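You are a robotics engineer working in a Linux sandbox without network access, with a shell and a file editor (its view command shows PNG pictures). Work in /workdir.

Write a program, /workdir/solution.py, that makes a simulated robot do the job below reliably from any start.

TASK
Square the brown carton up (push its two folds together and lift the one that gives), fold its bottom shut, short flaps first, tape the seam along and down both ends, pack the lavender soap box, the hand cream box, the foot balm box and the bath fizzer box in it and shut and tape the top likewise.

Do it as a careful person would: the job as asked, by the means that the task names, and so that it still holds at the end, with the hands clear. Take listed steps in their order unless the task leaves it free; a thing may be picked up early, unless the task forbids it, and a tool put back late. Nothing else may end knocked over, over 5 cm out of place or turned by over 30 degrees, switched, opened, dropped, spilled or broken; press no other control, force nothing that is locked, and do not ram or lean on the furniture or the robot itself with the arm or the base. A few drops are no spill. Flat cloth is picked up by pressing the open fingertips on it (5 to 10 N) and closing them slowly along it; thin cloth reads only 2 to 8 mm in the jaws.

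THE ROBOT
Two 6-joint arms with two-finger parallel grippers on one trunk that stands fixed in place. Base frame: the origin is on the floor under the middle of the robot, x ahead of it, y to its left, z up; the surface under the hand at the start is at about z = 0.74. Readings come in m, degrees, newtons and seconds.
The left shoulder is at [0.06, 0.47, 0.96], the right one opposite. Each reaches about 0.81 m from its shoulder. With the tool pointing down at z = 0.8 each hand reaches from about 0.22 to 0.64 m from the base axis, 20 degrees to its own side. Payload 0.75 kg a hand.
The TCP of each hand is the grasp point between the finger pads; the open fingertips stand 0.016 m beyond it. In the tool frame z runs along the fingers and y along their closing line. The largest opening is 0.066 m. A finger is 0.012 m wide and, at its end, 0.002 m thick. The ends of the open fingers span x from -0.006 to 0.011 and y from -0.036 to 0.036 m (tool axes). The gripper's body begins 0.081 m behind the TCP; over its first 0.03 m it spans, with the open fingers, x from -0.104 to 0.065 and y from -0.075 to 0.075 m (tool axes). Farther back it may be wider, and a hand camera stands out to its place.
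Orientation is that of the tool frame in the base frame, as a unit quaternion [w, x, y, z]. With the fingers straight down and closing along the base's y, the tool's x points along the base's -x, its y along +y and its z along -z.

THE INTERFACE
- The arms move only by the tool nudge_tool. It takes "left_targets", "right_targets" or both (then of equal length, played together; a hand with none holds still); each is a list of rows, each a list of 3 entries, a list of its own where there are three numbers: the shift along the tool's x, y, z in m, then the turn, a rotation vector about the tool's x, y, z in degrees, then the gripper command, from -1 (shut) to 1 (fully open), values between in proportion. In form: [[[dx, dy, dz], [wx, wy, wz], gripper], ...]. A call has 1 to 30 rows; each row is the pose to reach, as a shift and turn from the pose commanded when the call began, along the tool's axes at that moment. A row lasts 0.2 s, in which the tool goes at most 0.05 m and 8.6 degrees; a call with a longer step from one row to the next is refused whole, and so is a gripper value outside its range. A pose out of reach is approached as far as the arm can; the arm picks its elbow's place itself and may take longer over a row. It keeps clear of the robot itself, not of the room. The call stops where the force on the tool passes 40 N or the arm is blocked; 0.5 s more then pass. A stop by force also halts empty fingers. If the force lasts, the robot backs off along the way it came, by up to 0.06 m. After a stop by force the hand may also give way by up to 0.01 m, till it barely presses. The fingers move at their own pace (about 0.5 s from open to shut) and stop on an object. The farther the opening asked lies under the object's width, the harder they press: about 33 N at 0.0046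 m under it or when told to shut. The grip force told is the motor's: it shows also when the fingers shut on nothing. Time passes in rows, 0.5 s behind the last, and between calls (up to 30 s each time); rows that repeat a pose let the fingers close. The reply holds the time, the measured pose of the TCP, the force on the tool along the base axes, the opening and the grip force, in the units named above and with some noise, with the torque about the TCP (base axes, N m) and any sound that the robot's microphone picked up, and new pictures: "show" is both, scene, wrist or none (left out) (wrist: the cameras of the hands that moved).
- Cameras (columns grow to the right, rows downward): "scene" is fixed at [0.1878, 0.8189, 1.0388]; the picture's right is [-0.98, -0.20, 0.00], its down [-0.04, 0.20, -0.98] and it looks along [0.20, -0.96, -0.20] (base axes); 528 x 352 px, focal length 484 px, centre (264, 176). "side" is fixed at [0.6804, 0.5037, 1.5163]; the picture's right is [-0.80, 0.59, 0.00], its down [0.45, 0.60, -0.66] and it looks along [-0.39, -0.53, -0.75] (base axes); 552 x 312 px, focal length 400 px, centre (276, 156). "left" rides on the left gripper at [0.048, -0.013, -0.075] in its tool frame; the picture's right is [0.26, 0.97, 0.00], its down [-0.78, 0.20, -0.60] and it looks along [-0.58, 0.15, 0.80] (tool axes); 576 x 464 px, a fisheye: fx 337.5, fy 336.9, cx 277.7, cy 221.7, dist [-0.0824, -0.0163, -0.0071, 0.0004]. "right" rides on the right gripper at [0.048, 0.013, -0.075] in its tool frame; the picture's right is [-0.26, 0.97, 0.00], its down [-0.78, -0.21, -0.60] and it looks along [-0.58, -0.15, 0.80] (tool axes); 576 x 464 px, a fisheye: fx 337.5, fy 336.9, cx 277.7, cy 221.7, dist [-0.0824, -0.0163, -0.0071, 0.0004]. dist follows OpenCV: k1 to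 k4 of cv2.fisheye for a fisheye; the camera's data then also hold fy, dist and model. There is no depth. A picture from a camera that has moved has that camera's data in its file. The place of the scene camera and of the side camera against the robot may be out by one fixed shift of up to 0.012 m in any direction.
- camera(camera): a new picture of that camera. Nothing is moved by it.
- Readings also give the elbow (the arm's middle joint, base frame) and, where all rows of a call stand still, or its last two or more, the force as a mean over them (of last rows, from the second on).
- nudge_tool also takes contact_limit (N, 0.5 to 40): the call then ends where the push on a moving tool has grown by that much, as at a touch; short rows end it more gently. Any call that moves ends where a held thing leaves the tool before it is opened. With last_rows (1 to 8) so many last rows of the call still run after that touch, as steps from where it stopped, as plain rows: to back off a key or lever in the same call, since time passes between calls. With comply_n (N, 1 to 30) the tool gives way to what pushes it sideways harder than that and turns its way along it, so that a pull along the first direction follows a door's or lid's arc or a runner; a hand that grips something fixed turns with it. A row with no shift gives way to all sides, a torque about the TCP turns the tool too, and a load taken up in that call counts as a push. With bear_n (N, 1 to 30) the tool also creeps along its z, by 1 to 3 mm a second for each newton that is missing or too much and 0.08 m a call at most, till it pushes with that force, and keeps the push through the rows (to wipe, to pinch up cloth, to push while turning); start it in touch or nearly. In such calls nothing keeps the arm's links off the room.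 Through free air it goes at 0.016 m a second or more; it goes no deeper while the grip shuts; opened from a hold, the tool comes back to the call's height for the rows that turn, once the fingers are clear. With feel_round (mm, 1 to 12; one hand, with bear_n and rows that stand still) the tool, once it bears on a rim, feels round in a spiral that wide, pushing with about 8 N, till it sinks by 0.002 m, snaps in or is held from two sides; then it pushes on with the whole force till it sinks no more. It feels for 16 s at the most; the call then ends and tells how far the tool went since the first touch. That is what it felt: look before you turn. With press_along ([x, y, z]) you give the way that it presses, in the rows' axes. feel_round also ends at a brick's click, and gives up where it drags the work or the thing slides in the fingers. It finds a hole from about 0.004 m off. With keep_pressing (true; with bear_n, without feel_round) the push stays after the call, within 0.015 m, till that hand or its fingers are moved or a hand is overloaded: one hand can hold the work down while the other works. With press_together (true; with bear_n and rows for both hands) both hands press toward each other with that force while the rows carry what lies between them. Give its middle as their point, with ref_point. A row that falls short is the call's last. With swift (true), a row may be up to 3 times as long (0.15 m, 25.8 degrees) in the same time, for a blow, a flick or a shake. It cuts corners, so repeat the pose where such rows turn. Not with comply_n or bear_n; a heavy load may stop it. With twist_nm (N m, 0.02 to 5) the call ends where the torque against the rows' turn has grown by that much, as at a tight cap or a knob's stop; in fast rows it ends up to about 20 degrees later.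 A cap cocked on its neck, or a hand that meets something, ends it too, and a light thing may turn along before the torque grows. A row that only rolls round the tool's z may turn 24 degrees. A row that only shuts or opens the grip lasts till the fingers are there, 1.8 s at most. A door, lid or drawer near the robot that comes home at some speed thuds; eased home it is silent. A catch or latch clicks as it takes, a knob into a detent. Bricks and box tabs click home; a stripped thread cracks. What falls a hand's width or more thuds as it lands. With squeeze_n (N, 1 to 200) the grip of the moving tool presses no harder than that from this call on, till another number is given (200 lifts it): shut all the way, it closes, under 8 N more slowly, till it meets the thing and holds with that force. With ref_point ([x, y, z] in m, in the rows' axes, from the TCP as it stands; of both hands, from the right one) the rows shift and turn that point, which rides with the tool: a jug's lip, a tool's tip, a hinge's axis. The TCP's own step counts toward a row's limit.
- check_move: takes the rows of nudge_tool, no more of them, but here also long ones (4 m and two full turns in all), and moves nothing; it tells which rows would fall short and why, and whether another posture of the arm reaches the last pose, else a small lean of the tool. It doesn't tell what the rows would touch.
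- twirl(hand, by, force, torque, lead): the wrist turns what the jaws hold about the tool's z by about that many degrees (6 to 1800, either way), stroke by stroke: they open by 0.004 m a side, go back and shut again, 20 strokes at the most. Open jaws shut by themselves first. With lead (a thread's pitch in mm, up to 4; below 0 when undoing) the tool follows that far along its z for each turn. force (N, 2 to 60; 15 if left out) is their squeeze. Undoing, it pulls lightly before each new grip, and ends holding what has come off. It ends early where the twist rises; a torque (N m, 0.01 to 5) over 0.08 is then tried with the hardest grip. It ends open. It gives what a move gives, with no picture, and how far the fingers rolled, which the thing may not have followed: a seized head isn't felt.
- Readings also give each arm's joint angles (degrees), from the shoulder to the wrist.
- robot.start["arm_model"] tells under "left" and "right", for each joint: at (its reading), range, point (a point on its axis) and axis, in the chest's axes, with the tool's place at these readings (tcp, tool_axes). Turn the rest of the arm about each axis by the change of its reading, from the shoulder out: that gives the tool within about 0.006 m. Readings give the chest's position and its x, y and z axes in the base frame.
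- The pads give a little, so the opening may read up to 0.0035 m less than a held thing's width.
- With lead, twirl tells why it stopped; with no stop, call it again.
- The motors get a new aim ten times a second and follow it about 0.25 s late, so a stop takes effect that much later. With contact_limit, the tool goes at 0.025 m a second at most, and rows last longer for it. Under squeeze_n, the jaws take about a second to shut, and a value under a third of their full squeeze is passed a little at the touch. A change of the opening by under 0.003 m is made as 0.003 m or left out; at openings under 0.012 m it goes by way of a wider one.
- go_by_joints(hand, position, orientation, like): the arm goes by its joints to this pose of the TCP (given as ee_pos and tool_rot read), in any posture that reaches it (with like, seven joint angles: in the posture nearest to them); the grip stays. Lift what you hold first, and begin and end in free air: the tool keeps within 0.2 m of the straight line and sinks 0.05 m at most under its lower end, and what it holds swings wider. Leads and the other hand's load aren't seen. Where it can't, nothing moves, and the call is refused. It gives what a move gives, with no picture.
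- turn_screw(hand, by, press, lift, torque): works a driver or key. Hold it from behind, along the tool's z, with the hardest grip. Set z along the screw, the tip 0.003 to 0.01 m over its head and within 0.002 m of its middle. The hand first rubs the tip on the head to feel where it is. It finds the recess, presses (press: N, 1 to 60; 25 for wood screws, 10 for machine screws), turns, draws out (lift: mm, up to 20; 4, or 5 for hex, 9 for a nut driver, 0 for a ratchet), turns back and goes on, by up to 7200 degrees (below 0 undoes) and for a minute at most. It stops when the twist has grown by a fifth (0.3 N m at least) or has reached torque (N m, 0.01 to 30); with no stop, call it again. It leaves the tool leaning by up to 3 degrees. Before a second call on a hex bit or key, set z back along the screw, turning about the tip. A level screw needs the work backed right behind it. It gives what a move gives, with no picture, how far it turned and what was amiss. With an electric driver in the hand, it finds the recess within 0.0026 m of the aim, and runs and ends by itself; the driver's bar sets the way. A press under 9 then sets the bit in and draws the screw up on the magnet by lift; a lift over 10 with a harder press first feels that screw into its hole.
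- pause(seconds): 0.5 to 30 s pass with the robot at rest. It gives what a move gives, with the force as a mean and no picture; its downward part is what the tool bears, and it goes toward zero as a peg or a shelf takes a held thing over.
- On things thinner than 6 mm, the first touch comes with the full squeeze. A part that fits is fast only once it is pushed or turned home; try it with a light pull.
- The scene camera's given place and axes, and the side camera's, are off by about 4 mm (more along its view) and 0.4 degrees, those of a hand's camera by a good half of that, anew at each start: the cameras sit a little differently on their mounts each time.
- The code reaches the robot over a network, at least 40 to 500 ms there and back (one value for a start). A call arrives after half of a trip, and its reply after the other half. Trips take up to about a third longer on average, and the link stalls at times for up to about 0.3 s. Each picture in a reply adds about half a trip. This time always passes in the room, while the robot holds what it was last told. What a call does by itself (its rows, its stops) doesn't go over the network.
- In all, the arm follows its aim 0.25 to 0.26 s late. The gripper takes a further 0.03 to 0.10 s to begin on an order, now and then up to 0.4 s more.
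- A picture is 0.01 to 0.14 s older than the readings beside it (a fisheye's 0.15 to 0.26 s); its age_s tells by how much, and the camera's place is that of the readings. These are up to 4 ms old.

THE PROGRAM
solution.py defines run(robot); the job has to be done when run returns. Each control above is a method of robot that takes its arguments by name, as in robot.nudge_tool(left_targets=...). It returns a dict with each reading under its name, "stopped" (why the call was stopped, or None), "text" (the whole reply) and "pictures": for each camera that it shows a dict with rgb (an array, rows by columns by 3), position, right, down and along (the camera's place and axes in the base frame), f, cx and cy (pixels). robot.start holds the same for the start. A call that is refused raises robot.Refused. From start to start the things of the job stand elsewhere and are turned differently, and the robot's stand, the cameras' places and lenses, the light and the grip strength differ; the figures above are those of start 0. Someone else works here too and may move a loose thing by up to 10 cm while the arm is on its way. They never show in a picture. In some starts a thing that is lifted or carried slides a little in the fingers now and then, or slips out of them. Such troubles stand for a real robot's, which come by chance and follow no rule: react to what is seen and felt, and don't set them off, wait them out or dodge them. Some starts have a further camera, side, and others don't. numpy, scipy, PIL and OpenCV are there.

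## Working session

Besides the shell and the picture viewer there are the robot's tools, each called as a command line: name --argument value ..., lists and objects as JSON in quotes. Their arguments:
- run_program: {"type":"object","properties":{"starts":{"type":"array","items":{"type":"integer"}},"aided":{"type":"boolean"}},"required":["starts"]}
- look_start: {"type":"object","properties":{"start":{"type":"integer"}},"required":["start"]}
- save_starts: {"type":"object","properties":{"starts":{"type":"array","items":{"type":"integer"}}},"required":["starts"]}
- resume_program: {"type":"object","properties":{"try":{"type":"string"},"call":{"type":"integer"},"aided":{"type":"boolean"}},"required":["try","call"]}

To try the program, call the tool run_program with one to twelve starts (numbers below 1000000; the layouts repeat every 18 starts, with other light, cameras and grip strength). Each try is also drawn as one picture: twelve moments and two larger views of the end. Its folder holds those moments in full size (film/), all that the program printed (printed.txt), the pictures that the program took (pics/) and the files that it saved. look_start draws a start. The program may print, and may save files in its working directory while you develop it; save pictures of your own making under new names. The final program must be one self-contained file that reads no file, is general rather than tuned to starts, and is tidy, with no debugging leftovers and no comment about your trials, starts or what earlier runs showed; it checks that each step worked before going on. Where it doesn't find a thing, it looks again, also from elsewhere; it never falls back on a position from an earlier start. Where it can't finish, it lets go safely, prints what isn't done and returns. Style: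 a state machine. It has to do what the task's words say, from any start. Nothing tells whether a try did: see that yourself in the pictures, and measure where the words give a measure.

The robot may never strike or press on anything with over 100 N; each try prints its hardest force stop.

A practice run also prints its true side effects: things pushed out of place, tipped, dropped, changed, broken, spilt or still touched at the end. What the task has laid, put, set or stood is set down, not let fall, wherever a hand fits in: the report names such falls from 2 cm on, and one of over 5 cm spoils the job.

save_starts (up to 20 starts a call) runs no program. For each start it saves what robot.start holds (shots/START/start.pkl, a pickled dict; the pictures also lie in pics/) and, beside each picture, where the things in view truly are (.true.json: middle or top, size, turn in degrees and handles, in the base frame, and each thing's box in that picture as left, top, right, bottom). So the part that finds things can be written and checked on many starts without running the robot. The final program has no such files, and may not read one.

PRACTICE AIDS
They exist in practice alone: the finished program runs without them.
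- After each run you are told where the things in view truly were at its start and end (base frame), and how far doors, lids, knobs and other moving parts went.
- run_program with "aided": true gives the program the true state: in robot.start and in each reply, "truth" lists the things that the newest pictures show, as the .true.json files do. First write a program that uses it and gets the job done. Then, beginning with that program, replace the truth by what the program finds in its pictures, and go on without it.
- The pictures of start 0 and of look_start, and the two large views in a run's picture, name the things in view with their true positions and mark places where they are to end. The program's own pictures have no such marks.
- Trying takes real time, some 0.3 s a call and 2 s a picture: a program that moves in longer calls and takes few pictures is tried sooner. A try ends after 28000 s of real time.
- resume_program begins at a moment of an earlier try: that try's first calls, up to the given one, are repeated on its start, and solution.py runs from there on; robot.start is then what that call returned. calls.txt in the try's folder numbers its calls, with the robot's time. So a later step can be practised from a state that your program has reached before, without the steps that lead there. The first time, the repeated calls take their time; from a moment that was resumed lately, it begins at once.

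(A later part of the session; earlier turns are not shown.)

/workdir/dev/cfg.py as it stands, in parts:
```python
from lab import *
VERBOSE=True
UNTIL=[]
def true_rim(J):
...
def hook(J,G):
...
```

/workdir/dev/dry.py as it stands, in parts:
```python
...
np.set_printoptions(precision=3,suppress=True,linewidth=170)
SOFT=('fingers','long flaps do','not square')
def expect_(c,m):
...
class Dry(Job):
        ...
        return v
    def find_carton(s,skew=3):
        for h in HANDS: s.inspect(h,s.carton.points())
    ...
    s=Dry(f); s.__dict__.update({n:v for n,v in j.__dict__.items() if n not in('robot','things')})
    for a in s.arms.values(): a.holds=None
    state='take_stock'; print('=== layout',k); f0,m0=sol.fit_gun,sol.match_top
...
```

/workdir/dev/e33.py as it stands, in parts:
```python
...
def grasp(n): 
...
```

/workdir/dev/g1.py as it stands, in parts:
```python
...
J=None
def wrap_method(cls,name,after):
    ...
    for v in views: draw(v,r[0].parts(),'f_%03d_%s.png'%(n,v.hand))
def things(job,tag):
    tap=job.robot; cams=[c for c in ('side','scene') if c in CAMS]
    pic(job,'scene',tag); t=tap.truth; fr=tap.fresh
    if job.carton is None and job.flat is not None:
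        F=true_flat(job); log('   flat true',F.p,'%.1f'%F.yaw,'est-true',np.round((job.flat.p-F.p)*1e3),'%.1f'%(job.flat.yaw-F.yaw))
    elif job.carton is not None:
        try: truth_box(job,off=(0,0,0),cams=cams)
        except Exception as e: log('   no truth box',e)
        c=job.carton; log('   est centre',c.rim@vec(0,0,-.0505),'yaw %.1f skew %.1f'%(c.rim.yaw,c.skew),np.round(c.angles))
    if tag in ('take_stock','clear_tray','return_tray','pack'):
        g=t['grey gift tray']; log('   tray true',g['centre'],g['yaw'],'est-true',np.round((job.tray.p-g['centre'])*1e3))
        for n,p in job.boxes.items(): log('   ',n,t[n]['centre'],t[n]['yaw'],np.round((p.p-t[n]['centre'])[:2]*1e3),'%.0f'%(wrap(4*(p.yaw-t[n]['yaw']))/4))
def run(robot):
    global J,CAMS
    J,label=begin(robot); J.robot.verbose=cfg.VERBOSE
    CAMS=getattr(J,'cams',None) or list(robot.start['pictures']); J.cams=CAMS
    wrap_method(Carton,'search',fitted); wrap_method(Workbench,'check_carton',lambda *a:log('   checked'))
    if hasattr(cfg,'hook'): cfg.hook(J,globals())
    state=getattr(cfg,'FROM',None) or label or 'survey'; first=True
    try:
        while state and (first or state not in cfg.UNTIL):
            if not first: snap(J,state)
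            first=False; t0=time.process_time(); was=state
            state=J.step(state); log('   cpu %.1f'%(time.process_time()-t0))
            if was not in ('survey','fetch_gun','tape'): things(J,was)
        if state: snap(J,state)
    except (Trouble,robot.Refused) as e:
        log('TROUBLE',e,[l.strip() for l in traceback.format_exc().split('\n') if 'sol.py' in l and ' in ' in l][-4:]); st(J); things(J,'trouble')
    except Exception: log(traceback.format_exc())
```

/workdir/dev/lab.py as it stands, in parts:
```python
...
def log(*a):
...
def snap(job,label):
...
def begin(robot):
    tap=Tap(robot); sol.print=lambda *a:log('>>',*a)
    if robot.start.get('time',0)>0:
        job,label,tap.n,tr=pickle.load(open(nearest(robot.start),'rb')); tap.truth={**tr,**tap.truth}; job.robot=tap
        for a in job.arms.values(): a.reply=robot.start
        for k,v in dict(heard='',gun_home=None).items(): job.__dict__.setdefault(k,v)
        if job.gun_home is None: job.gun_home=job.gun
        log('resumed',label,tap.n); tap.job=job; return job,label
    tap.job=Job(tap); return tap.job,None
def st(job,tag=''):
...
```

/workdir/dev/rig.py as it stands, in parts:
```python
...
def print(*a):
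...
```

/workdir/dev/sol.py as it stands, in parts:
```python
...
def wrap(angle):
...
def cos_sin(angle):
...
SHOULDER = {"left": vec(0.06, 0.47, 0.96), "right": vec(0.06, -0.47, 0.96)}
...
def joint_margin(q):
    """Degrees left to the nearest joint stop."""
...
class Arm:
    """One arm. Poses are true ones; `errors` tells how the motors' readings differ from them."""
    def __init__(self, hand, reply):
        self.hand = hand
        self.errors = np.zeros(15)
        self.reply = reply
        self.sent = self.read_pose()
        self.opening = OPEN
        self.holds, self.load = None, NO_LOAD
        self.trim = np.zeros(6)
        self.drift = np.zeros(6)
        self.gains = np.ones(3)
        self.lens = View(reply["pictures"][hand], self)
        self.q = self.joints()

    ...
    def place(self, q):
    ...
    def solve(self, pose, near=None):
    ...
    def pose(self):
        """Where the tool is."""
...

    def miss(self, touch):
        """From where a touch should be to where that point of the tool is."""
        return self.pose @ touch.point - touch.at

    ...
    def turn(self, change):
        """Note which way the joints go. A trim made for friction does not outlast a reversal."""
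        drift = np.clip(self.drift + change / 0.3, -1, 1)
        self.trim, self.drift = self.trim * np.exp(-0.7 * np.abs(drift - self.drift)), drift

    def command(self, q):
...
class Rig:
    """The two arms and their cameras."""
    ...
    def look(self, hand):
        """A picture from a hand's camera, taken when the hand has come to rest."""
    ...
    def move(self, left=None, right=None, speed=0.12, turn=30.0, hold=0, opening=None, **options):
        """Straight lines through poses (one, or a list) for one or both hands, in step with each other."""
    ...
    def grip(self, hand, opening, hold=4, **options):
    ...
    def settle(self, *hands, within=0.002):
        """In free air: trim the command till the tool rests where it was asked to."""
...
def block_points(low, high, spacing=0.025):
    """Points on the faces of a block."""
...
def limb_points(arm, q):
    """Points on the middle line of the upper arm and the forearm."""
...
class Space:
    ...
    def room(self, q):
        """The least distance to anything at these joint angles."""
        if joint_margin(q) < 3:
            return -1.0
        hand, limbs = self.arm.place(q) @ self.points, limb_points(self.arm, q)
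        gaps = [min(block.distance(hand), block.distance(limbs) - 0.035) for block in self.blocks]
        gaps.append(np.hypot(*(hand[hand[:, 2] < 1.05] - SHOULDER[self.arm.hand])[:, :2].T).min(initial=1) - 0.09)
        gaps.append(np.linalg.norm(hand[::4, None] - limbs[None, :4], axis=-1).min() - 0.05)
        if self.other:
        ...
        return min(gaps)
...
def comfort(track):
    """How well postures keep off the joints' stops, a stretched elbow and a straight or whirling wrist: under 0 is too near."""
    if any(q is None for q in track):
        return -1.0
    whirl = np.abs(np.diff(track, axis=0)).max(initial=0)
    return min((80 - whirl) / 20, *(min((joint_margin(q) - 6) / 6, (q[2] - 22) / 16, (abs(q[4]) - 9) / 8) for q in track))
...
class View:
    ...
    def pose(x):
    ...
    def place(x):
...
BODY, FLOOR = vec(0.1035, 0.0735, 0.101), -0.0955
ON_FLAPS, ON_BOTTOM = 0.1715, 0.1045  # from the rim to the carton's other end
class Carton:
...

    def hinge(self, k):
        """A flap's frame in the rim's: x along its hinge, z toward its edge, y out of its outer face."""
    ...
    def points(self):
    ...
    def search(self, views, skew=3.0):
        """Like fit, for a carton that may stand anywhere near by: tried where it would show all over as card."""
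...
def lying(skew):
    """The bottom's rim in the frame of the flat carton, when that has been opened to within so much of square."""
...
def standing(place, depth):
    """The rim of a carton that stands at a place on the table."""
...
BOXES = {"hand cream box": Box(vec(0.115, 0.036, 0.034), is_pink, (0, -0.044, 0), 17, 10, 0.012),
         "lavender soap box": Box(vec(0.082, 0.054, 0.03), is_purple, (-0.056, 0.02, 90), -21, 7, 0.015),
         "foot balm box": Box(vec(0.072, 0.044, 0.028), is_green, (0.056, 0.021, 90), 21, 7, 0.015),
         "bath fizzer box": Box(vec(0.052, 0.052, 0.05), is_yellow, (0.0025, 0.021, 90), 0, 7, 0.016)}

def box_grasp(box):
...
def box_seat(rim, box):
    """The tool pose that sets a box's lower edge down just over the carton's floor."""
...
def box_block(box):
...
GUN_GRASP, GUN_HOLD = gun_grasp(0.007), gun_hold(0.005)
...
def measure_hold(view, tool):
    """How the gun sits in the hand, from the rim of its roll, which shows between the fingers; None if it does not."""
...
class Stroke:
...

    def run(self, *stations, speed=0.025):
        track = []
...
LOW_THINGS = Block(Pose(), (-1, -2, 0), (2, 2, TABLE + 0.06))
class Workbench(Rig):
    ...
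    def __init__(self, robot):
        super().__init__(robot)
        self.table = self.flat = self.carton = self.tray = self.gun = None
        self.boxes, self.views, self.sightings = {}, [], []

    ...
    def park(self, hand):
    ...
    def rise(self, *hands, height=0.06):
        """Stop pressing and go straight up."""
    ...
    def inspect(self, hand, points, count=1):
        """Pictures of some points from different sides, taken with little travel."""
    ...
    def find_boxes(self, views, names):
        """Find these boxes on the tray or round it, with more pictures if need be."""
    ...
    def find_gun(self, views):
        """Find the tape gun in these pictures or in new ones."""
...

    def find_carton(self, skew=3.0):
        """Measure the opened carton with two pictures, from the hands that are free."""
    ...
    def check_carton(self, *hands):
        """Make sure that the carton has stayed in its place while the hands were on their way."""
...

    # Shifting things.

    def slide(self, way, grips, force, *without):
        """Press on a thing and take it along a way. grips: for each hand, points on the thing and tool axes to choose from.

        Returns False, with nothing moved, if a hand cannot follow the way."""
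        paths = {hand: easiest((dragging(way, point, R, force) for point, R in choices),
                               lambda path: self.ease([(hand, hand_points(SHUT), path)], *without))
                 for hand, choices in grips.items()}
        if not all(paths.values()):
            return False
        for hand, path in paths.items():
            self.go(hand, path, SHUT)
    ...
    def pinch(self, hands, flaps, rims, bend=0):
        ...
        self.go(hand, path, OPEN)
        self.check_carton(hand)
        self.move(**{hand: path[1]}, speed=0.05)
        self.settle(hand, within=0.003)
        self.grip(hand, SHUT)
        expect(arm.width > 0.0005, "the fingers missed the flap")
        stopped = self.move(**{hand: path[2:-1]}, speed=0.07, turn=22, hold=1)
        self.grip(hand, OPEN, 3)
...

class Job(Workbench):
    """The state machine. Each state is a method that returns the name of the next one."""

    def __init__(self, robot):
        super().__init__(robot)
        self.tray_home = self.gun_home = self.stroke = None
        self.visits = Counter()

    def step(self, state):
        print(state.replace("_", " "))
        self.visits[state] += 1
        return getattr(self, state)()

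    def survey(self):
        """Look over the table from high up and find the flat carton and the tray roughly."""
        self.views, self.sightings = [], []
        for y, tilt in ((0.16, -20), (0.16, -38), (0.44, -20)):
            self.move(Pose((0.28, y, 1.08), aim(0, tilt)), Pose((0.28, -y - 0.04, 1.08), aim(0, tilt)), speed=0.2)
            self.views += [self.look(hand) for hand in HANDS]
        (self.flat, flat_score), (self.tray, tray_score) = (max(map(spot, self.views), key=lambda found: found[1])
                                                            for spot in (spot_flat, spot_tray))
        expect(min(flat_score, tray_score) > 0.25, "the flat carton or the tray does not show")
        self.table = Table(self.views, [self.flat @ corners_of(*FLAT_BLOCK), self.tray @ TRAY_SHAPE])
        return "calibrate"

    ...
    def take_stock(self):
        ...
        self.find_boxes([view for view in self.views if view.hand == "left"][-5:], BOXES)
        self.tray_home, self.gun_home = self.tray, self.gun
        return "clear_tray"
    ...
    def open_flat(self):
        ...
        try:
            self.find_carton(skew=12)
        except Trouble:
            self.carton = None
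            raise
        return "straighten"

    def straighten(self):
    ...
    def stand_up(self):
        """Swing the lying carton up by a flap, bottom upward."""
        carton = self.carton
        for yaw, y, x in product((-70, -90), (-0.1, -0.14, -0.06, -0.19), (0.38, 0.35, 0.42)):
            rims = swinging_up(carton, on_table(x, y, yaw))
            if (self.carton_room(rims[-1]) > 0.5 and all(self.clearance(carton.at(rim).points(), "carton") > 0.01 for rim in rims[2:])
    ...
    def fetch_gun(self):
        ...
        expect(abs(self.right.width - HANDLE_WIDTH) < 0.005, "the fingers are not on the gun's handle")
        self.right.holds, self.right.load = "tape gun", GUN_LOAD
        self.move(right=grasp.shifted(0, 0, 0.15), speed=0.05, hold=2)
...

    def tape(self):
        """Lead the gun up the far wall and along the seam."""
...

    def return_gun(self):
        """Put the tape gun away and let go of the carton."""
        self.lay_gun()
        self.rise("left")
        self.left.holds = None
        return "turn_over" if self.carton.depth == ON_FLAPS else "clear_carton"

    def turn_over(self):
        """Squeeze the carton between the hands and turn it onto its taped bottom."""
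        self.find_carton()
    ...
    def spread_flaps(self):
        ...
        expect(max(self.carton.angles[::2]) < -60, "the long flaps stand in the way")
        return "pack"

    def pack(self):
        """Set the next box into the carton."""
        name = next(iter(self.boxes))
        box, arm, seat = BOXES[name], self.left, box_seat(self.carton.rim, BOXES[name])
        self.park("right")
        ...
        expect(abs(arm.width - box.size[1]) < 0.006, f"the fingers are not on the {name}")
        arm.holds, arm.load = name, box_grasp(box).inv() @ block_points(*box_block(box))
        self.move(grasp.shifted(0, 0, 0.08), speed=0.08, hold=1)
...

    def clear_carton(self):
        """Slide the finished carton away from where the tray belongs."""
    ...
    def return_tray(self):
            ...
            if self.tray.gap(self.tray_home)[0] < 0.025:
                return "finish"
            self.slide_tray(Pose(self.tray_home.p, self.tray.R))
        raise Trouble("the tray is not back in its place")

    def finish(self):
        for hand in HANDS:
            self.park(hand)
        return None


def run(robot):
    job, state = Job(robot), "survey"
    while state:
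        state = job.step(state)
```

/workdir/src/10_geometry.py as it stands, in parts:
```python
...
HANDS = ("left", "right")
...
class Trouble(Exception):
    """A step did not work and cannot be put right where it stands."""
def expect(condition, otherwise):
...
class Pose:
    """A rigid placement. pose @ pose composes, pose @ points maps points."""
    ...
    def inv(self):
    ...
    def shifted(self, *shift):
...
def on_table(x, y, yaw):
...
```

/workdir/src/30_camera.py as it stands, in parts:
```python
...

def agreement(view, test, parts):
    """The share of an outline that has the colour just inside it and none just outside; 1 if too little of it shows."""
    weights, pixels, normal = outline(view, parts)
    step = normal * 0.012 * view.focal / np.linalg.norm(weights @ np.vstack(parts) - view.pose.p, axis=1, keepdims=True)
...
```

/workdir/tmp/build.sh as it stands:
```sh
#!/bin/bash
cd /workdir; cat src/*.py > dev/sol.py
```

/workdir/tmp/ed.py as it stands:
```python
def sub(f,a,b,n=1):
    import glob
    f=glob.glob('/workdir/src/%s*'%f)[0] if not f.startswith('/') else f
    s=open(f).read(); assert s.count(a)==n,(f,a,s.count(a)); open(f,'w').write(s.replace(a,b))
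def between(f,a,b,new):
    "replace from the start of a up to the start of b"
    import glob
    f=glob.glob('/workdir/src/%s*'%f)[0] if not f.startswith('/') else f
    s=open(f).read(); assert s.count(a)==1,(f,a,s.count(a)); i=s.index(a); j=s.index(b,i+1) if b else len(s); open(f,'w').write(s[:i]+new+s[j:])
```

```bash
cd /workdir/tmp && cat > e_1.py <<'EOF'
from ed import *
# motion
sub('20','''        """Note which way the joints go. A trim made for friction does not outlast a reversal."""
        drift = np.clip(self.drift + change / 0.3, -1, 1)
        self.trim, self.drift = self.trim * np.exp(-0.7 * np.abs(drift - self.drift)), drift
''','''        """Note which way the joints go. A trim outlasts neither a reversal nor a long way."""
        drift = np.clip(self.drift + change / 0.3, -1, 1)
        self.trim, self.drift = self.trim * np.exp(-0.7 * np.abs(drift - self.drift) - np.abs(change).max() / 30), drift
''')
sub('20','''        self.holds, self.load = None, NO_LOAD
        self.trim''','''        self.holds, self.load, self.source = None, NO_LOAD, None
        self.trim''')
sub('20','''    def miss(self, touch):''','''    def has_grip(self):
        """Whether there is still something between the fingers."""
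        return self.width > 0.012

    def miss(self, touch):''')
between('30','''

def agreement(''',None,'')
# boxes
sub('62','(-0.056, 0.02, 90)','(-0.059, 0.02, 90)'); sub('62','(0.056, 0.021, 90)','(0.06, 0.021, 90)'); sub('62','(0.0025, 0.021, 90)','(0.003, 0.021, 90)')
# bench
between('70','    def find_carton(','    # Shifting things.','''    def find_carton(self, skew=3.0, guesses=()):
        """Measure the opened carton with two pictures, from the hands that are free."""
        hands = [hand for hand in HANDS if not self.arms[hand].holds]
        for enough in (0.55, 0.45, 0.38):
            views = [view for hand in hands for view in self.inspect(hand, self.carton.points(), 2 // len(hands))]
            expect(views, "there is no view of the carton")
            carton, share, _ = max((guess.search(views, skew) for guess in (self.carton, *guesses)), key=lambda fit: fit[1])
            if share > enough:
                self.carton = carton
                return
        raise Trouble("the carton does not stand as it should")

''')
sub('70','''    # Shifting things.
''','''    # Shifting things.

    def put_back(self, hand):
        """Set what a hand holds down where it belongs."""
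        arm = self.arms[hand]
        self.go(hand, [arm.source.shifted(0, 0, 0.17), arm.source])
        self.move(**{hand: arm.source.shifted(0, 0, 0.05)}, speed=0.05)
        self.move(**{hand: arm.source}, speed=0.025, hold=1, contact_limit=15)
        self.grip(hand, min(arm.width + 0.028, OPEN), 3, squeeze_n=200)
        arm.holds, arm.load = None, NO_LOAD
        self.rise(hand, height=0.1)
''')
sub('70','''        self.check_carton(hand)
        self.move(**{hand: path[1]}, speed=0.05)
        self.settle(hand, within=0.003)
''','''        self.settle(hand, within=0.003)
        expect(not self.move(**{hand: path[1]}, speed=0.05), "the hand met something on its way to the flap")
        self.settle(hand, within=0.003)
''')
# job
between('80','class Job(','    def survey(','''class Job(Workbench):
    """The state machine. Each state is a method that returns the name of the next one, or raises Trouble."""

    def __init__(self, robot):
        super().__init__(robot)
        self.tray_home = self.gun_home = self.stroke = None
        self.to_do = [SQUARING, BOTTOM, *BOXES, TOP, TIDYING]
        self.visits, self.failures = Counter(), Counter()

    def step(self, state):
        print(state.replace("_", " "))
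        self.visits[state] += 1
        try:
            following = getattr(self, state)()
        except (Trouble, self.robot.Refused) as trouble:
            print("  failed:", trouble)
            self.failures[state] += 1
            following = "draw_back"
        return "give_up" if self.failures[state] > MOST_FAILURES or self.visits[following] > MOST_VISITS else following

    def done(self, part):
        self.to_do = [other for other in self.to_do if other != part]

''')
sub('80','''

class Job(''','''SQUARING, BOTTOM, TOP = "squaring the carton", "shutting and taping the bottom", "shutting and taping the top"
TIDYING = "putting the tray back"
MOST_FAILURES, MOST_VISITS = 3, 12


class Job(''')
sub('80','self.tray_home, self.gun_home = self.tray, self.gun','self.tray_home, self.gun_home = self.tray_home or self.tray, self.gun_home or self.gun')
sub('80','''        try:
            self.find_carton(skew=12)
        except Trouble:
            self.carton = None
            raise
''','''        self.find_carton(skew=12)
''')
sub('80','''        """Swing the lying carton up by a flap, bottom upward."""
        carton = self.carton
''','''        """Swing the lying carton up by a flap, bottom upward."""
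        carton = self.carton
        self.done(SQUARING)
''')
between('80','        self.right.holds, self.right.load = "tape gun"','    def tape(','''        self.right.holds, self.right.load, self.right.source = "tape gun", GUN_LOAD, self.gun_home @ GUN_GRASP
        self.move(right=grasp.shifted(0, 0, 0.15), speed=0.05, hold=2)
        return "tape" if self.right.has_grip() and measure_hold(self.look("right"), self.right.pose) else "retake_gun"

    def retake_gun(self):
        """The gun has slipped in the fingers or out of them: take it afresh."""
        self.empty_hand("right")
        return "fetch_gun"

''')
between('80','    def return_gun(','    def turn_over(','''    def return_gun(self):
        """Put the tape gun away and let go of the carton."""
        self.done(BOTTOM if self.carton.depth == ON_FLAPS else TOP)
        self.empty_hand("right")
        self.rise("left")
        self.left.holds = None
        return "turn_over" if self.carton.depth == ON_FLAPS else "clear_carton"

''')
sub('80','''        return "pack"

    def pack(self):
        """Set the next box into the carton."""
        name = next(iter(self.boxes))
''','''        return "pick_box"

    def pick_box(self):
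        """Take the next box from the tray."""
        name = next(iter(self.boxes))
''')
between('80','        arm.holds, arm.load = name, box_grasp','    def clear_carton(','''        arm.holds, arm.load, arm.source = name, box_grasp(box).inv() @ block_points(*box_block(box)), grasp
        self.boxes[name] = place
        self.move(grasp.shifted(0, 0, 0.08), speed=0.08, hold=1)
        expect(arm.has_grip(), f"the {name} has slipped out of the fingers")
        return "set_box"

    def set_box(self):
        """Set the box in the hand down in the carton."""
        arm = self.left
        name, seat = arm.holds, box_seat(self.carton.rim, BOXES[arm.holds])
        self.go("left", [seat.shifted(0, 0, 0.12), seat])
        self.settle("left", within=0.003)
        expect(not self.move(seat.shifted(0, 0, 0.04), speed=0.06), f"the {name} does not go into the carton")
        self.settle("left", within=0.003)
        self.move(seat.shifted(0, 0, -0.002), speed=0.025, hold=1, contact_limit=12)
        expect(arm.pose.p[2] < seat.p[2] + 0.018, f"the {name} does not come down to the carton's floor")
        self.grip("left", arm.width + 0.009, 3, squeeze_n=200)
        arm.holds, arm.load = None, NO_LOAD
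        del self.boxes[name]
        self.done(name)
        self.rise("left", height=0.12)
        if self.boxes:
            return "pick_box"
        self.find_carton()
        return "fold_short_flaps"

''')
sub('80','''                return "finish"
''','''                self.done(TIDYING)
                return "finish"
''')
between('80','    def finish(','def run(','''    def finish(self):
        """Take the hands clear."""
        for hand in HANDS:
            self.park(hand)
        return None

    # When a step has gone wrong.

    def empty_hand(self, hand):
        """Put back what a hand holds; if it has lost that, look for it."""
        arm = self.arms[hand]
        name = arm.holds
        if arm.has_grip():
            self.gun = self.gun_home if name == "tape gun" else self.gun
            self.put_back(hand)
            return
        arm.holds, arm.load, below = None, NO_LOAD, on_table(*arm.pose.p[:2], self.gun.yaw)
        self.grip(hand, OPEN, 2, squeeze_n=200)
        if name == "tape gun":
            self.gun = below
            self.find_gun([])
        elif np.all(np.abs(self.carton.rim.inv() @ below.p)[:2] < BODY[:2] - 0.02):
            del self.boxes[name]
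            self.done(name)
        else:
            self.find_boxes(self.inspect(hand, below @ TRAY_SHAPE, 3), [name])

    def draw_back(self):
        """Let go of the carton, get the hands into free air and empty them."""
        for hand, arm in self.arms.items():
            if arm.holds == "flaps":
                arm.holds = None
            if not arm.holds and arm.opening < 0.04 and arm.width > 0.001:
                self.grip(hand, 0.05, 3, squeeze_n=200)
            with suppress(Trouble):
                self.move(**{hand: [arm.pose, arm.pose @ Pose((0, 0, -0.02))]}, speed=0.06)
            with suppress(Trouble):
                self.rise(hand, height=np.clip(1.0 - arm.pose.p[2], 0.02, 0.1))
        for hand, arm in self.arms.items():
            if arm.holds:
                self.empty_hand(hand)
        return "look_again"

    def look_again(self):
        """See how the carton stands now and go on from there."""
        if self.carton is None:
            return "survey"
        try:
            self.find_carton(12 if SQUARING in self.to_do else 3, self.carton.mishaps(BOTTOM not in self.to_do))
        except Trouble:
            if SQUARING not in self.to_do:
                raise
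            self.carton = None
            return "survey"
        carton, long_flaps = self.carton, self.carton.angles[::2]
        if not carton.stands():
            return "straighten" if abs(carton.skew) > 9 else "stand_up"
        if carton.depth == ON_FLAPS and BOTTOM not in self.to_do:
            return "turn_over"
        if carton.depth == ON_BOTTOM and self.boxes:
            self.find_boxes(self.inspect("left", self.tray @ TRAY_SHAPE, 3), list(self.boxes))
            return "pick_box" if max(long_flaps) < -60 else "spread_flaps"
        if TOP in self.to_do:
            return "fold_long_flaps" if max(long_flaps) > 20 else "fold_short_flaps"
        return "clear_carton"

    def give_up(self):
        """Leave things as safe and tidy as can be, and tell what is not done."""
        for state in (self.draw_back, self.clear_carton, self.return_tray, self.finish)[::1 if self.carton else 3]:
            with suppress(Trouble, self.robot.Refused):
                state()
        print("Not done:", "; ".join(f"packing the {part}" if part in BOXES else part for part in self.to_do) or "taking the hands clear")
        return None


''')
sub('60','''    def hinge(self, k):''','''    def stands(self):
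        return self.rim.R[2, 2] > 0.5

    def mishaps(self, taped):
        """The other ways in which the carton may stand after a step that was left unfinished."""
        if not self.stands():
            flat = self.rim @ lying(self.skew).inv()
            return [Carton(flat @ lying(skew), ON_FLAPS, skew=skew) for skew in (0, 25, 50)] + [Carton(standing(self.rim, ON_FLAPS), ON_FLAPS)]
        if taped and self.depth == ON_FLAPS:
            return [Carton(standing(self.rim, ON_BOTTOM), ON_BOTTOM)]
        return [Carton(self.rim, self.depth, (long, short) * 2) for long, short in ((-70, 0), (0, 0), (-60, 80), (0, 80), (45, 90), (90, 90))]

    def hinge(self, k):''')
EOF
python3 e_1.py && cd .. && head -20 src/10_geometry.py
```

```text
import re
from collections import Counter, namedtuple
from itertools import islice, product

import cv2
import numpy as np
from scipy.ndimage import map_coordinates
from scipy.optimize import least_squares, minimize
from scipy.spatial import cKDTree
from scipy.spatial.transform import Rotation

TABLE = 0.74
HANDS = ("left", "right")
OTHER = {"left": "right", "right": "left"}
RANDOM = np.random.default_rng(0)


class Trouble(Exception):
    """A step did not work and cannot be put right where it stands."""
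```

```bash
cd /workdir/tmp && cat > e_2.py <<'EOF'
from ed import *
sub('10','from itertools','from contextlib import suppress\nfrom itertools')
sub('80','''        for state in (self.draw_back, self.clear_carton, self.return_tray, self.finish)[::1 if self.carton else 3]:
''','''        for state in (self.draw_back, self.return_tray, self.finish) if self.tray_home else (self.draw_back, self.finish):
''')
sub('70','''        self.table = self.flat = self.carton = self.tray = self.gun = None
''','''        self.table, self.flat, self.carton, self.tray, self.gun = LOW_THINGS, None, None, None, None
''')
sub('/workdir/dev/lab.py',"dict(heard='',gun_home=None).items(): job.__dict__.setdefault(k,v)","""dict(heard='',gun_home=None,failures=Counter(),to_do=[SQUARING]*(label in('survey','calibrate','take_stock','clear_tray','align_flat','sight_flat','open_flat','straighten','stand_up'))+[BOTTOM]*(job.carton is None or job.carton.depth==ON_FLAPS and label!='turn_over')+list(job.boxes or [])+[TOP,TIDYING]).items(): job.__dict__.setdefault(k,v)
        for a in job.arms.values(): a.__dict__.setdefault('source',(job.gun_home or job.gun)@GUN_GRASP if job.gun else None)
        if label=='pack': label='pick_box'""")
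between('/workdir/dev/g1.py',"    wrap_method(Carton,'search'",None,'''    wrap_method(Carton,'search',fitted)
    def init(s,*a):
        Exception.__init__(s,*a); log('   TROUBLE',*a,[f.name for f in traceback.extract_stack() if 'sol.py' in f.filename][-5:]); st(J)
    Trouble.__init__=init
    if hasattr(cfg,'hook'): cfg.hook(J,globals())
    state=getattr(cfg,'FROM',None) or label or 'survey'; first=True
    try:
        while state and (first or state not in cfg.UNTIL):
            if not first: snap(J,state)
            first=False; t0=time.process_time(); was=state
            state=J.step(state); log('   cpu %.1f'%(time.process_time()-t0))
            if was not in ('survey','fetch_gun','tape','pick_box') or state=='draw_back':
                try: things(J,was)
                except Exception as e: log('   things failed',repr(e))
        if state: snap(J,state)
    except Exception: log(traceback.format_exc())
''')
sub('/workdir/dev/g1.py',"'return_tray','pack')","'return_tray','spread_flaps','look_again')")
sub('/workdir/dev/g1.py',"def things(job,tag):","""def packed(job):
    t=job.robot.truth; U=cfg.true_rim(job)
    for n in BOXES:
        if n not in job.boxes and n in t: log('   ',n,'in carton',np.round(1e3*(U.inv()@np.array(t[n]['centre'])-(0,0,FLOOR))),'yaw %.0f'%wrap(t[n]['yaw']-U.yaw),'tilt',t[n].get('tilt'))
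def things(job,tag):""")
sub('/workdir/dev/g1.py',"    if tag in ('take_stock'","    if tag=='set_box' and not job.boxes: packed(job)\n    if tag in ('take_stock'")
sub('/workdir/dev/dry.py',"    def find_carton(s,skew=3):","    def step(s,state):\n        s.visits[state]+=1; return getattr(s,state)()\n    def find_carton(s,skew=3):")
sub('/workdir/dev/dry.py',"    for a in s.arms.values(): a.holds=None","    for a in s.arms.values(): a.holds=None; a.source=None\n    Arm.has_grip=lambda a:True")
sub('/workdir/dev/dry.py',"'not square')","'not square','come down')")
EOF
python3 e_2.py; cd ..; grep -n map_coordinates src/*; bash tmp/build.sh; (timeout 560 python3 dev/dry.py 053 1 > tmp/dry1.txt 2>&1 &  timeout 560 python3 dev/dry.py 053 8 > tmp/dry8.txt 2>&1; wait); cat tmp/dry1.txt tmp/dry8.txt
```

```text
src/10_geometry.py:8:from scipy.ndimage import map_coordinates
src/30_camera.py:79:        return map_coordinates(self.clear, [pixels[..., 1], pixels[..., 0]], order=0) > 0
=== layout 1
  gun [ 0.468 -0.438  0.74 ] 0 table [ 0.23  -0.705] [0.895 0.485]
  take_stock cpu 8 robot 0 
    slide ['left'] [0.422 0.294 0.74 ] 118 -> [0.42 0.34 0.74] 118 True
  clear_tray cpu 0 robot 28 
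  align_flat cpu 3 robot 0 
  sight_flat cpu 0 robot 4 1.0
  open_flat cpu 0 robot 41 
  straighten cpu 0 robot 33 
    pinched to [ 0.38  -0.1    0.909] -70
  stand_up cpu 0 robot 28 
  fold_short_flaps cpu 0 robot 34 
    pinched to [ 0.385 -0.08   0.91 ] 167
    carry [ 0.38  -0.1    0.911] 110 -> [ 0.385 -0.08   0.911] 167 goal [ 0.385 -0.08   0.911] 167
  fold_long_flaps cpu 1 robot 64 1.0
  fetch_gun cpu 0 robot 31 
  tape cpu 1 robot 59 
  tape_end cpu 0 robot 2 
  return_gun cpu 0 robot 17 
  turn_over cpu 1 robot 65 
    pinched to [0.32  0.01  0.844] -175
    carry [ 0.385 -0.08   0.845] 167 -> [0.32  0.01  0.845] -175 goal [0.32  0.01  0.845] -175
  spread_flaps cpu 1 robot 73 
  pick_box cpu 0 robot 24 
  set_box cpu 1 robot 25 
  pick_box cpu 0 robot 24 
  set_box cpu 0 robot 22 
  pick_box cpu 0 robot 22 
  set_box cpu 0 robot 22 
  pick_box cpu 0 robot 23 
  set_box cpu 0 robot 28 
    pinched to [ 0.385 -0.11   0.844] 158
    carry [0.32  0.01  0.845] -175 -> [ 0.385 -0.11   0.845] 158 goal [ 0.385 -0.11   0.845] 158
  fold_short_flaps cpu 1 robot 57 
  fold_long_flaps cpu 0 robot 28 0.8240250308693513
  fetch_gun cpu 0 robot 29 
  tape cpu 1 robot 82 
  tape_end cpu 0 robot 2 
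  return_gun cpu 0 robot 17 
  clear_carton cpu 0 robot 7 
    slide ['left'] [0.42  0.338 0.74 ] 118 -> [0.422 0.29  0.74 ] 118 True
  return_tray cpu 0 robot 29 
  finish cpu 0 robot 6 
=== layout 8
  gun [ 0.554 -0.582  0.74 ] 13 table [ 0.33  -0.845] [0.895 0.35 ]
  take_stock cpu 8 robot 0 
    slide ['left'] [0.524 0.171 0.74 ] 156 -> [0.44 0.25 0.74] 156 True
  clear_tray cpu 0 robot 31 
    slide ['left', 'right'] [ 0.507 -0.225  0.74 ] -71 -> [ 0.42 -0.11  0.74] -90 False
    slide ['right'] [ 0.507 -0.225  0.74 ] -71 -> [ 0.42  -0.136  0.74 ] -71 True
  align_flat cpu 1 robot 20 
  sight_flat cpu 0 robot 13 False
    slide ['left', 'right'] [ 0.42  -0.136  0.74 ] -71 -> [ 0.42 -0.11  0.74] -90 True
  align_flat cpu 1 robot 24 
  sight_flat cpu 0 robot 10 1.0
  open_flat cpu 0 robot 41 
  straighten cpu 0 robot 38 
  TROUBLE in stand_up the right hand cannot reach [ 0.362 -0.163  1.019]
```

```bash
cd /workdir && grep -n "def joint_margin" -A12 src/10_geometry.py && grep -n "def inverse" -A32 src/10_geometry.py && cat > tmp/d8.py <<'EOF'
import sys; sys.path.insert(0,'/workdir/dev'); sys.argv=['x','053','8']
import sol, numpy as np
mv=sol.Rig.move
def move(s,left=None,right=None,**k):
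    try: return mv(s,left,right,**k)
    except sol.Trouble:
        q=s.right.q; print('now',q, s.right.errors[:6])
        for p in right: q=s.right.solve(p,q); print(p.p,q,sol.joint_margin(q))
        raise
sol.Rig.move=move
exec(open('/workdir/dev/dry.py').read())
EOF
python3 tmp/d8.py | tail -14
```

```text
172:def joint_margin(q):
173-    """Degrees left to the nearest joint stop."""
174-    return -99.0 if q is None else min((q - JOINT_RANGE[:, 0]).min(), (JOINT_RANGE[:, 1] - q).min())
175-
176-
177-def gravity_load(hand, q):
178-    """The arm's own weight as torque about the shoulder and the elbow."""
179-    elbow, wrist, tool = links(hand, q)
180-    out = vec(*cos_sin(q[0]), 0)
181-    masses = [(0.8, (SHOULDER[hand] + elbow) / 2), (0.7, (elbow + wrist) / 2), (0.9, wrist + 0.08 * tool.R[:, 2])]
182-    return (9.8 * sum(m * (c - SHOULDER[hand]) @ out for m, c in masses),
183-            9.8 * sum(m * (c - elbow) @ out for m, c in masses[1:]))
152:def inverse(hand, pose, near=None):
153-    """Joint angles for a tool pose, in the posture nearest to `near`; None if out of reach."""
154-    w = pose.p - HAND * pose.R[:, 2] - SHOULDER[hand]
155-    upper, span = np.linalg.norm(UPPER_ARM), np.linalg.norm(w)
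156-    if not 0.05 < span < upper + FOREARM - 1e-3:
157-        return None
158-    crook = np.arctan2(UPPER_ARM[0], UPPER_ARM[2])
159-    at_shoulder = np.arccos((upper ** 2 + span ** 2 - FOREARM ** 2) / (2 * upper * span))
160-    at_elbow = np.arccos((upper ** 2 + FOREARM ** 2 - span ** 2) / (2 * upper * FOREARM))
161-    arm = np.degrees([np.arctan2(w[1], w[0]),
162-                      np.arctan2(np.hypot(w[0], w[1]), w[2]) - at_shoulder - crook,
163-                      np.pi - at_elbow + crook])
164-    M = (rot_z(arm[0]) @ rot_y(arm[1] + arm[2])).T @ pose.R
165-    wrist = np.degrees([np.arctan2(M[1, 2], M[0, 2]), np.arccos(np.clip(M[2, 2], -1, 1)), np.arctan2(M[2, 1], -M[2, 0])])
166-    if near is None:
167-        return np.r_[arm, wrist]
168-    postures = [np.r_[arm, near[3:] + wrap(x - near[3:])] for x in (wrist, wrist * (1, -1, 1) + (180, 0, 180))]
169-    return min(postures, key=lambda q: np.abs(q - near).sum())
170-
171-
172-def joint_margin(q):
173-    """Degrees left to the nearest joint stop."""
174-    return -99.0 if q is None else min((q - JOINT_RANGE[:, 0]).min(), (JOINT_RANGE[:, 1] - q).min())
175-
176-
177-def gravity_load(hand, q):
178-    """The arm's own weight as torque about the shoulder and the elbow."""
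179-    elbow, wrist, tool = links(hand, q)
180-    out = vec(*cos_sin(q[0]), 0)
181-    masses = [(0.8, (SHOULDER[hand] + elbow) / 2), (0.7, (elbow + wrist) / 2), (0.9, wrist + 0.08 * tool.R[:, 2])]
182-    return (9.8 * sum(m * (c - SHOULDER[hand]) @ out for m, c in masses),
183-            9.8 * sum(m * (c - elbow) @ out for m, c in masses[1:]))
  align_flat cpu 1 robot 24 
  sight_flat cpu 0 robot 10 1.0
  open_flat cpu 0 robot 41 
  straighten cpu 0 robot 38 
now [ 76.496  13.642 155.587  47.984 -69.662 -90.56 ] [-0.1    0.387 -0.352  3.402 -1.668  3.596]
[ 0.297 -0.191  0.96 ] [  64.427   -9.04   149.68    49.166  -36.173 -107.544] 28.319780195586958
[ 0.328 -0.178  0.996] [  53.323  -13.52   137.715   77.363  -10.269 -140.358] 34.6424165553417
[ 0.362 -0.163  1.019] [ 44.953  -9.172 122.883  11.724  16.72  -75.062] 55.11746425271805
[ 0.396 -0.144  1.03 ] [ 39.435  -0.007 106.322  23.402  35.665 -84.951] 70.00669334963419
[ 0.43  -0.123  1.028] [ 36.151  12.215  87.898  26.148  53.28  -84.404] 57.785081751417636
[ 0.461 -0.1    1.013] [ 34.446  27.422  65.939  27.541  70.777 -80.69 ] 42.5778757765117
[ 0.489 -0.075  0.985] [ 33.821  50.266  30.085  29.54   93.121 -72.313] 19.7335760428617
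[ 0.487 -0.075  0.969] [ 34.007  46.106  41.158  29.122  85.438 -76.468] 23.894416335834393
  TROUBLE in stand_up the right hand cannot reach [ 0.362 -0.163  1.019]
```

```bash
cd /workdir/tmp && cat > e_3.py <<'EOF'
from ed import *
sub('25','''    if any(q is None for q in track):
        return -1.0
''','''    if any(q is None or q[4] * track[0][4] < 0 for q in track):
        return -1.0
''')
EOF
python3 e_3.py; cd ..; bash tmp/build.sh; (timeout 560 python3 dev/dry.py 053 0 1 2 > tmp/dry1.txt 2>&1 &  timeout 560 python3 dev/dry.py 053 5 6 8 > tmp/dry8.txt 2>&1; wait); cat tmp/dry1.txt tmp/dry8.txt | grep -v "_box\|fetch_gun\|tape\|return_gun\|cpu 0 robot [0-9]* $"
```

```text
=== layout 0
  gun [ 0.419 -0.544  0.74 ] -12 table [ 0.175 -0.8  ] [0.865 0.39 ]
  take_stock cpu 8 robot 0 
    slide ['left'] [0.376 0.191 0.74 ] 147 -> [0.38  0.295 0.74 ] 147 True
    slide ['left', 'right'] [ 0.372 -0.093  0.74 ] -2 -> [ 0.375 -0.08   0.74 ] -90 True
  align_flat cpu 1 robot 29 
  sight_flat cpu 0 robot 12 1.0
    pinched to [ 0.38  -0.1    0.909] -70
    pinched to [ 0.395 -0.08   0.91 ] 167
    carry [ 0.38  -0.1    0.911] 110 -> [ 0.395 -0.08   0.911] 167 goal [ 0.395 -0.08   0.911] 167
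  fold_long_flaps cpu 1 robot 63 1.0
  turn_over cpu 1 robot 65 
    pinched to [ 0.32  -0.003  0.844] -175
    carry [ 0.395 -0.08   0.845] 167 -> [ 0.32  -0.003  0.845] -175 goal [ 0.32  -0.003  0.845] -175
JOINT JUMP right [ 15. -36.  64.  24.  74.  94.] [-167.  -36.   65. -152.  122.  120.]
JOINT JUMP right [-167.  -36.   65. -152.  122.  120.] [ 15. -36.  65.  23.  73.  99.]
  spread_flaps cpu 2 robot 70 
    pinched to [ 0.385 -0.11   0.844] 158
    carry [ 0.32  -0.003  0.845] -175 -> [ 0.385 -0.11   0.845] 158 goal [ 0.385 -0.11   0.845] 158
  fold_short_flaps cpu 1 robot 61 
  fold_long_flaps cpu 0 robot 28 1.0
    slide ['left'] [0.38  0.288 0.74 ] 147 -> [0.376 0.182 0.74 ] 147 True
=== layout 1
  gun [ 0.468 -0.438  0.74 ] 0 table [ 0.23  -0.705] [0.895 0.485]
  take_stock cpu 8 robot 0 
    slide ['left'] [0.422 0.29  0.74 ] 118 -> [0.42 0.34 0.74] 118 True
  align_flat cpu 3 robot 0 
  sight_flat cpu 0 robot 5 1.0
    pinched to [ 0.38  -0.1    0.909] -70
    pinched to [ 0.385 -0.08   0.91 ] 167
    carry [ 0.38  -0.1    0.911] 110 -> [ 0.385 -0.08   0.911] 167 goal [ 0.385 -0.08   0.911] 167
  fold_long_flaps cpu 1 robot 67 1.0
  turn_over cpu 2 robot 65 
    pinched to [0.32  0.01  0.844] -175
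    carry [ 0.385 -0.08   0.845] 167 -> [0.32  0.01  0.845] -175 goal [0.32  0.01  0.845] -175
  spread_flaps cpu 1 robot 57 
    pinched to [ 0.385 -0.11   0.844] 158
    carry [0.32  0.01  0.845] -175 -> [ 0.385 -0.11   0.845] 158 goal [ 0.385 -0.11   0.845] 158
  fold_short_flaps cpu 1 robot 62 
  fold_long_flaps cpu 0 robot 28 0.8240250308693513
    slide ['left'] [0.42  0.338 0.74 ] 118 -> [0.422 0.29  0.74 ] 118 True
=== layout 2
  gun [ 0.378 -0.597  0.74 ] 15 table [ 0.175 -0.855] [0.875 0.345]
  take_stock cpu 8 robot 0 
    slide ['left'] [0.384 0.148 0.74 ] 67 -> [0.38 0.25 0.74] 67 True
    slide ['left', 'right'] [ 0.294 -0.219  0.74 ] -80 -> [ 0.45 -0.05  0.74] -100 False
    slide ['right'] [ 0.294 -0.219  0.74 ] -80 -> [ 0.402 -0.081  0.74 ] -80 True
  align_flat cpu 3 robot 21 
  sight_flat cpu 0 robot 10 0.0
    slide ['left', 'right'] [ 0.402 -0.081  0.74 ] -80 -> [ 0.45 -0.05  0.74] -100 True
  align_flat cpu 3 robot 24 
  sight_flat cpu 0 robot 10 1.0
    pinched to [ 0.38  -0.1    0.909] -70
    pinched to [ 0.395 -0.093  0.91 ] 167
    carry [ 0.38  -0.1    0.911] 110 -> [ 0.395 -0.093  0.911] 167 goal [ 0.395 -0.093  0.911] 167
  fold_long_flaps cpu 1 robot 62 1.0
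  turn_over cpu 1 robot 65 
    pinched to [ 0.3   -0.028  0.844] -135
    carry [ 0.395 -0.093  0.845] 167 -> [ 0.3   -0.028  0.845] -135 goal [ 0.3   -0.028  0.845] -135
  spread_flaps cpu 37 robot 75 
    pinched to [ 0.375 -0.11   0.844] 158
    carry [ 0.3   -0.028  0.845] -135 -> [ 0.375 -0.11   0.845] 158 goal [ 0.375 -0.11   0.845] 158
  fold_short_flaps cpu 1 robot 66 
  fold_long_flaps cpu 0 robot 28 1.0
    slide ['left'] [0.38  0.244 0.74 ] 67 -> [0.384 0.147 0.74 ] 67 True
=== layout 5
  gun [ 0.492 -0.552  0.74 ] 20 table [ 0.225 -0.805] [0.895 0.39 ]
  take_stock cpu 8 robot 0 
    slide ['left'] [0.435 0.103 0.74 ] 37 -> [0.44  0.295 0.74 ] 37 True
    slide ['left', 'right'] [ 0.451 -0.248  0.74 ] -114 -> [ 0.405 -0.05   0.74 ] -110 False
    slide ['right'] [ 0.451 -0.248  0.74 ] -114 -> [ 0.415 -0.078  0.74 ] -114 True
  align_flat cpu 3 robot 21 
  sight_flat cpu 0 robot 12 0.17856187912751884
    pinched to [ 0.38  -0.1    0.909] -70
  fold_short_flaps cpu 1 robot 39 
    pinched to [ 0.395 -0.08   0.91 ] 167
    carry [ 0.38  -0.1    0.911] 110 -> [ 0.395 -0.08   0.911] 167 goal [ 0.395 -0.08   0.911] 167
  fold_long_flaps cpu 1 robot 68 1.0
  turn_over cpu 1 robot 64 
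    pinched to [ 0.32  -0.003  0.844] -175
    carry [ 0.395 -0.08   0.845] 167 -> [ 0.32  -0.003  0.845] -175 goal [ 0.32  -0.003  0.845] -175
  spread_flaps cpu 1 robot 55 
    pinched to [ 0.385 -0.11   0.844] 158
    carry [ 0.32  -0.003  0.845] -175 -> [ 0.385 -0.11   0.845] 158 goal [ 0.385 -0.11   0.845] 158
  fold_short_flaps cpu 2 robot 70 
  fold_long_flaps cpu 0 robot 28 1.0
    slide ['right'] [ 0.385 -0.11   0.845] 158 -> [ 0.385 -0.19   0.845] 158 True
    slide ['left'] [0.44  0.292 0.74 ] 37 -> [0.434 0.086 0.74 ] 37 True
=== layout 6
  gun [ 0.524 -0.469  0.74 ] -4 table [ 0.175 -0.745] [0.885 0.46 ]
  take_stock cpu 9 robot 0 
    slide ['left'] [0.398 0.27  0.74 ] 173 -> [0.4  0.34 0.74] 173 True
    slide ['left', 'right'] [ 0.357 -0.142  0.74 ] -119 -> [ 0.36 -0.05  0.74] -90 True
  align_flat cpu 1 robot 25 
  sight_flat cpu 0 robot 14 1.0
    pinched to [ 0.38  -0.1    0.909] -70
  fold_short_flaps cpu 1 robot 39 
    pinched to [ 0.315 -0.055  0.91 ] 177
    carry [ 0.38  -0.1    0.911] 110 -> [ 0.315 -0.055  0.911] 177 goal [ 0.315 -0.055  0.911] 177
  fold_long_flaps cpu 37 robot 68 0.7646726401418704
  turn_over cpu 2 robot 78 
    pinched to [0.31  0.01  0.844] -175
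    carry [ 0.315 -0.055  0.845] 177 -> [0.31  0.01  0.845] -175 goal [0.31  0.01  0.845] -175
  spread_flaps cpu 3 robot 61 
    pinched to [ 0.335 -0.123  0.844] 148
    carry [0.31  0.01  0.845] -175 -> [ 0.335 -0.123  0.845] 148 goal [ 0.335 -0.123  0.845] 148
  fold_short_flaps cpu 19 robot 65 
  fold_long_flaps cpu 0 robot 36 0.8137570454064331
    slide ['left'] [0.4  0.34 0.74] 173 -> [0.397 0.252 0.74 ] 173 True
=== layout 8
  gun [ 0.554 -0.582  0.74 ] 13 table [ 0.33  -0.845] [0.895 0.35 ]
  take_stock cpu 8 robot 0 
    slide ['left'] [0.522 0.173 0.74 ] 156 -> [0.44 0.25 0.74] 156 True
    slide ['left', 'right'] [ 0.507 -0.225  0.74 ] -71 -> [ 0.42 -0.11  0.74] -90 False
    slide ['right'] [ 0.507 -0.225  0.74 ] -71 -> [ 0.417 -0.134  0.74 ] -71 True
  align_flat cpu 1 robot 20 
  sight_flat cpu 0 robot 15 False
    slide ['left', 'right'] [ 0.417 -0.134  0.74 ] -71 -> [ 0.42 -0.11  0.74] -90 True
  align_flat cpu 1 robot 24 
  sight_flat cpu 0 robot 10 1.0
    pinched to [ 0.42  -0.14   0.909] -70
  stand_up cpu 1 robot 32 
    pinched to [ 0.4   -0.088  0.91 ] 110
    carry [ 0.42  -0.14   0.911] 110 -> [ 0.4   -0.088  0.911] 110 goal [ 0.4   -0.088  0.911] 110
  fold_short_flaps cpu 1 robot 74 
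    pinched to [ 0.395 -0.08   0.91 ] 167
    carry [ 0.4   -0.088  0.911] 110 -> [ 0.395 -0.08   0.911] 167 goal [ 0.395 -0.08   0.911] 167
  fold_long_flaps cpu 1 robot 71 1.0
  turn_over cpu 2 robot 63 
  TROUBLE in spread_flaps there is no place on the table for the next step
```

```bash
cd /workdir/tmp && cat > e_4.py <<'EOF'
from ed import *
sub('25','''        if joint_margin(q) < 3:
            return -1.0
        hand, limbs = self.arm.place(q) @ self.points, limb_points(self.arm, q)
''','''        hand, limbs = self.arm.place(q) @ self.points, limb_points(self.arm, q)
        if joint_margin(q) < 3 or (limbs[-1] - SHOULDER[self.arm.hand])[:2] @ cos_sin(q[0]) < 0.08:
            return -1.0
''')
EOF
python3 e_4.py; cd ..; bash tmp/build.sh; sed -i 's/^VERBOSE=True/VERBOSE=True/' dev/cfg.py; cat solution.py; timeout 300 python3 dev/dry.py 053 0 | grep -i "jump\|troub\|finish"
```

```text
import sys
sys.dont_write_bytecode=True
sys.path.insert(0,'/workdir/dev')
from g1 import run
  finish cpu 0 robot 8 
```

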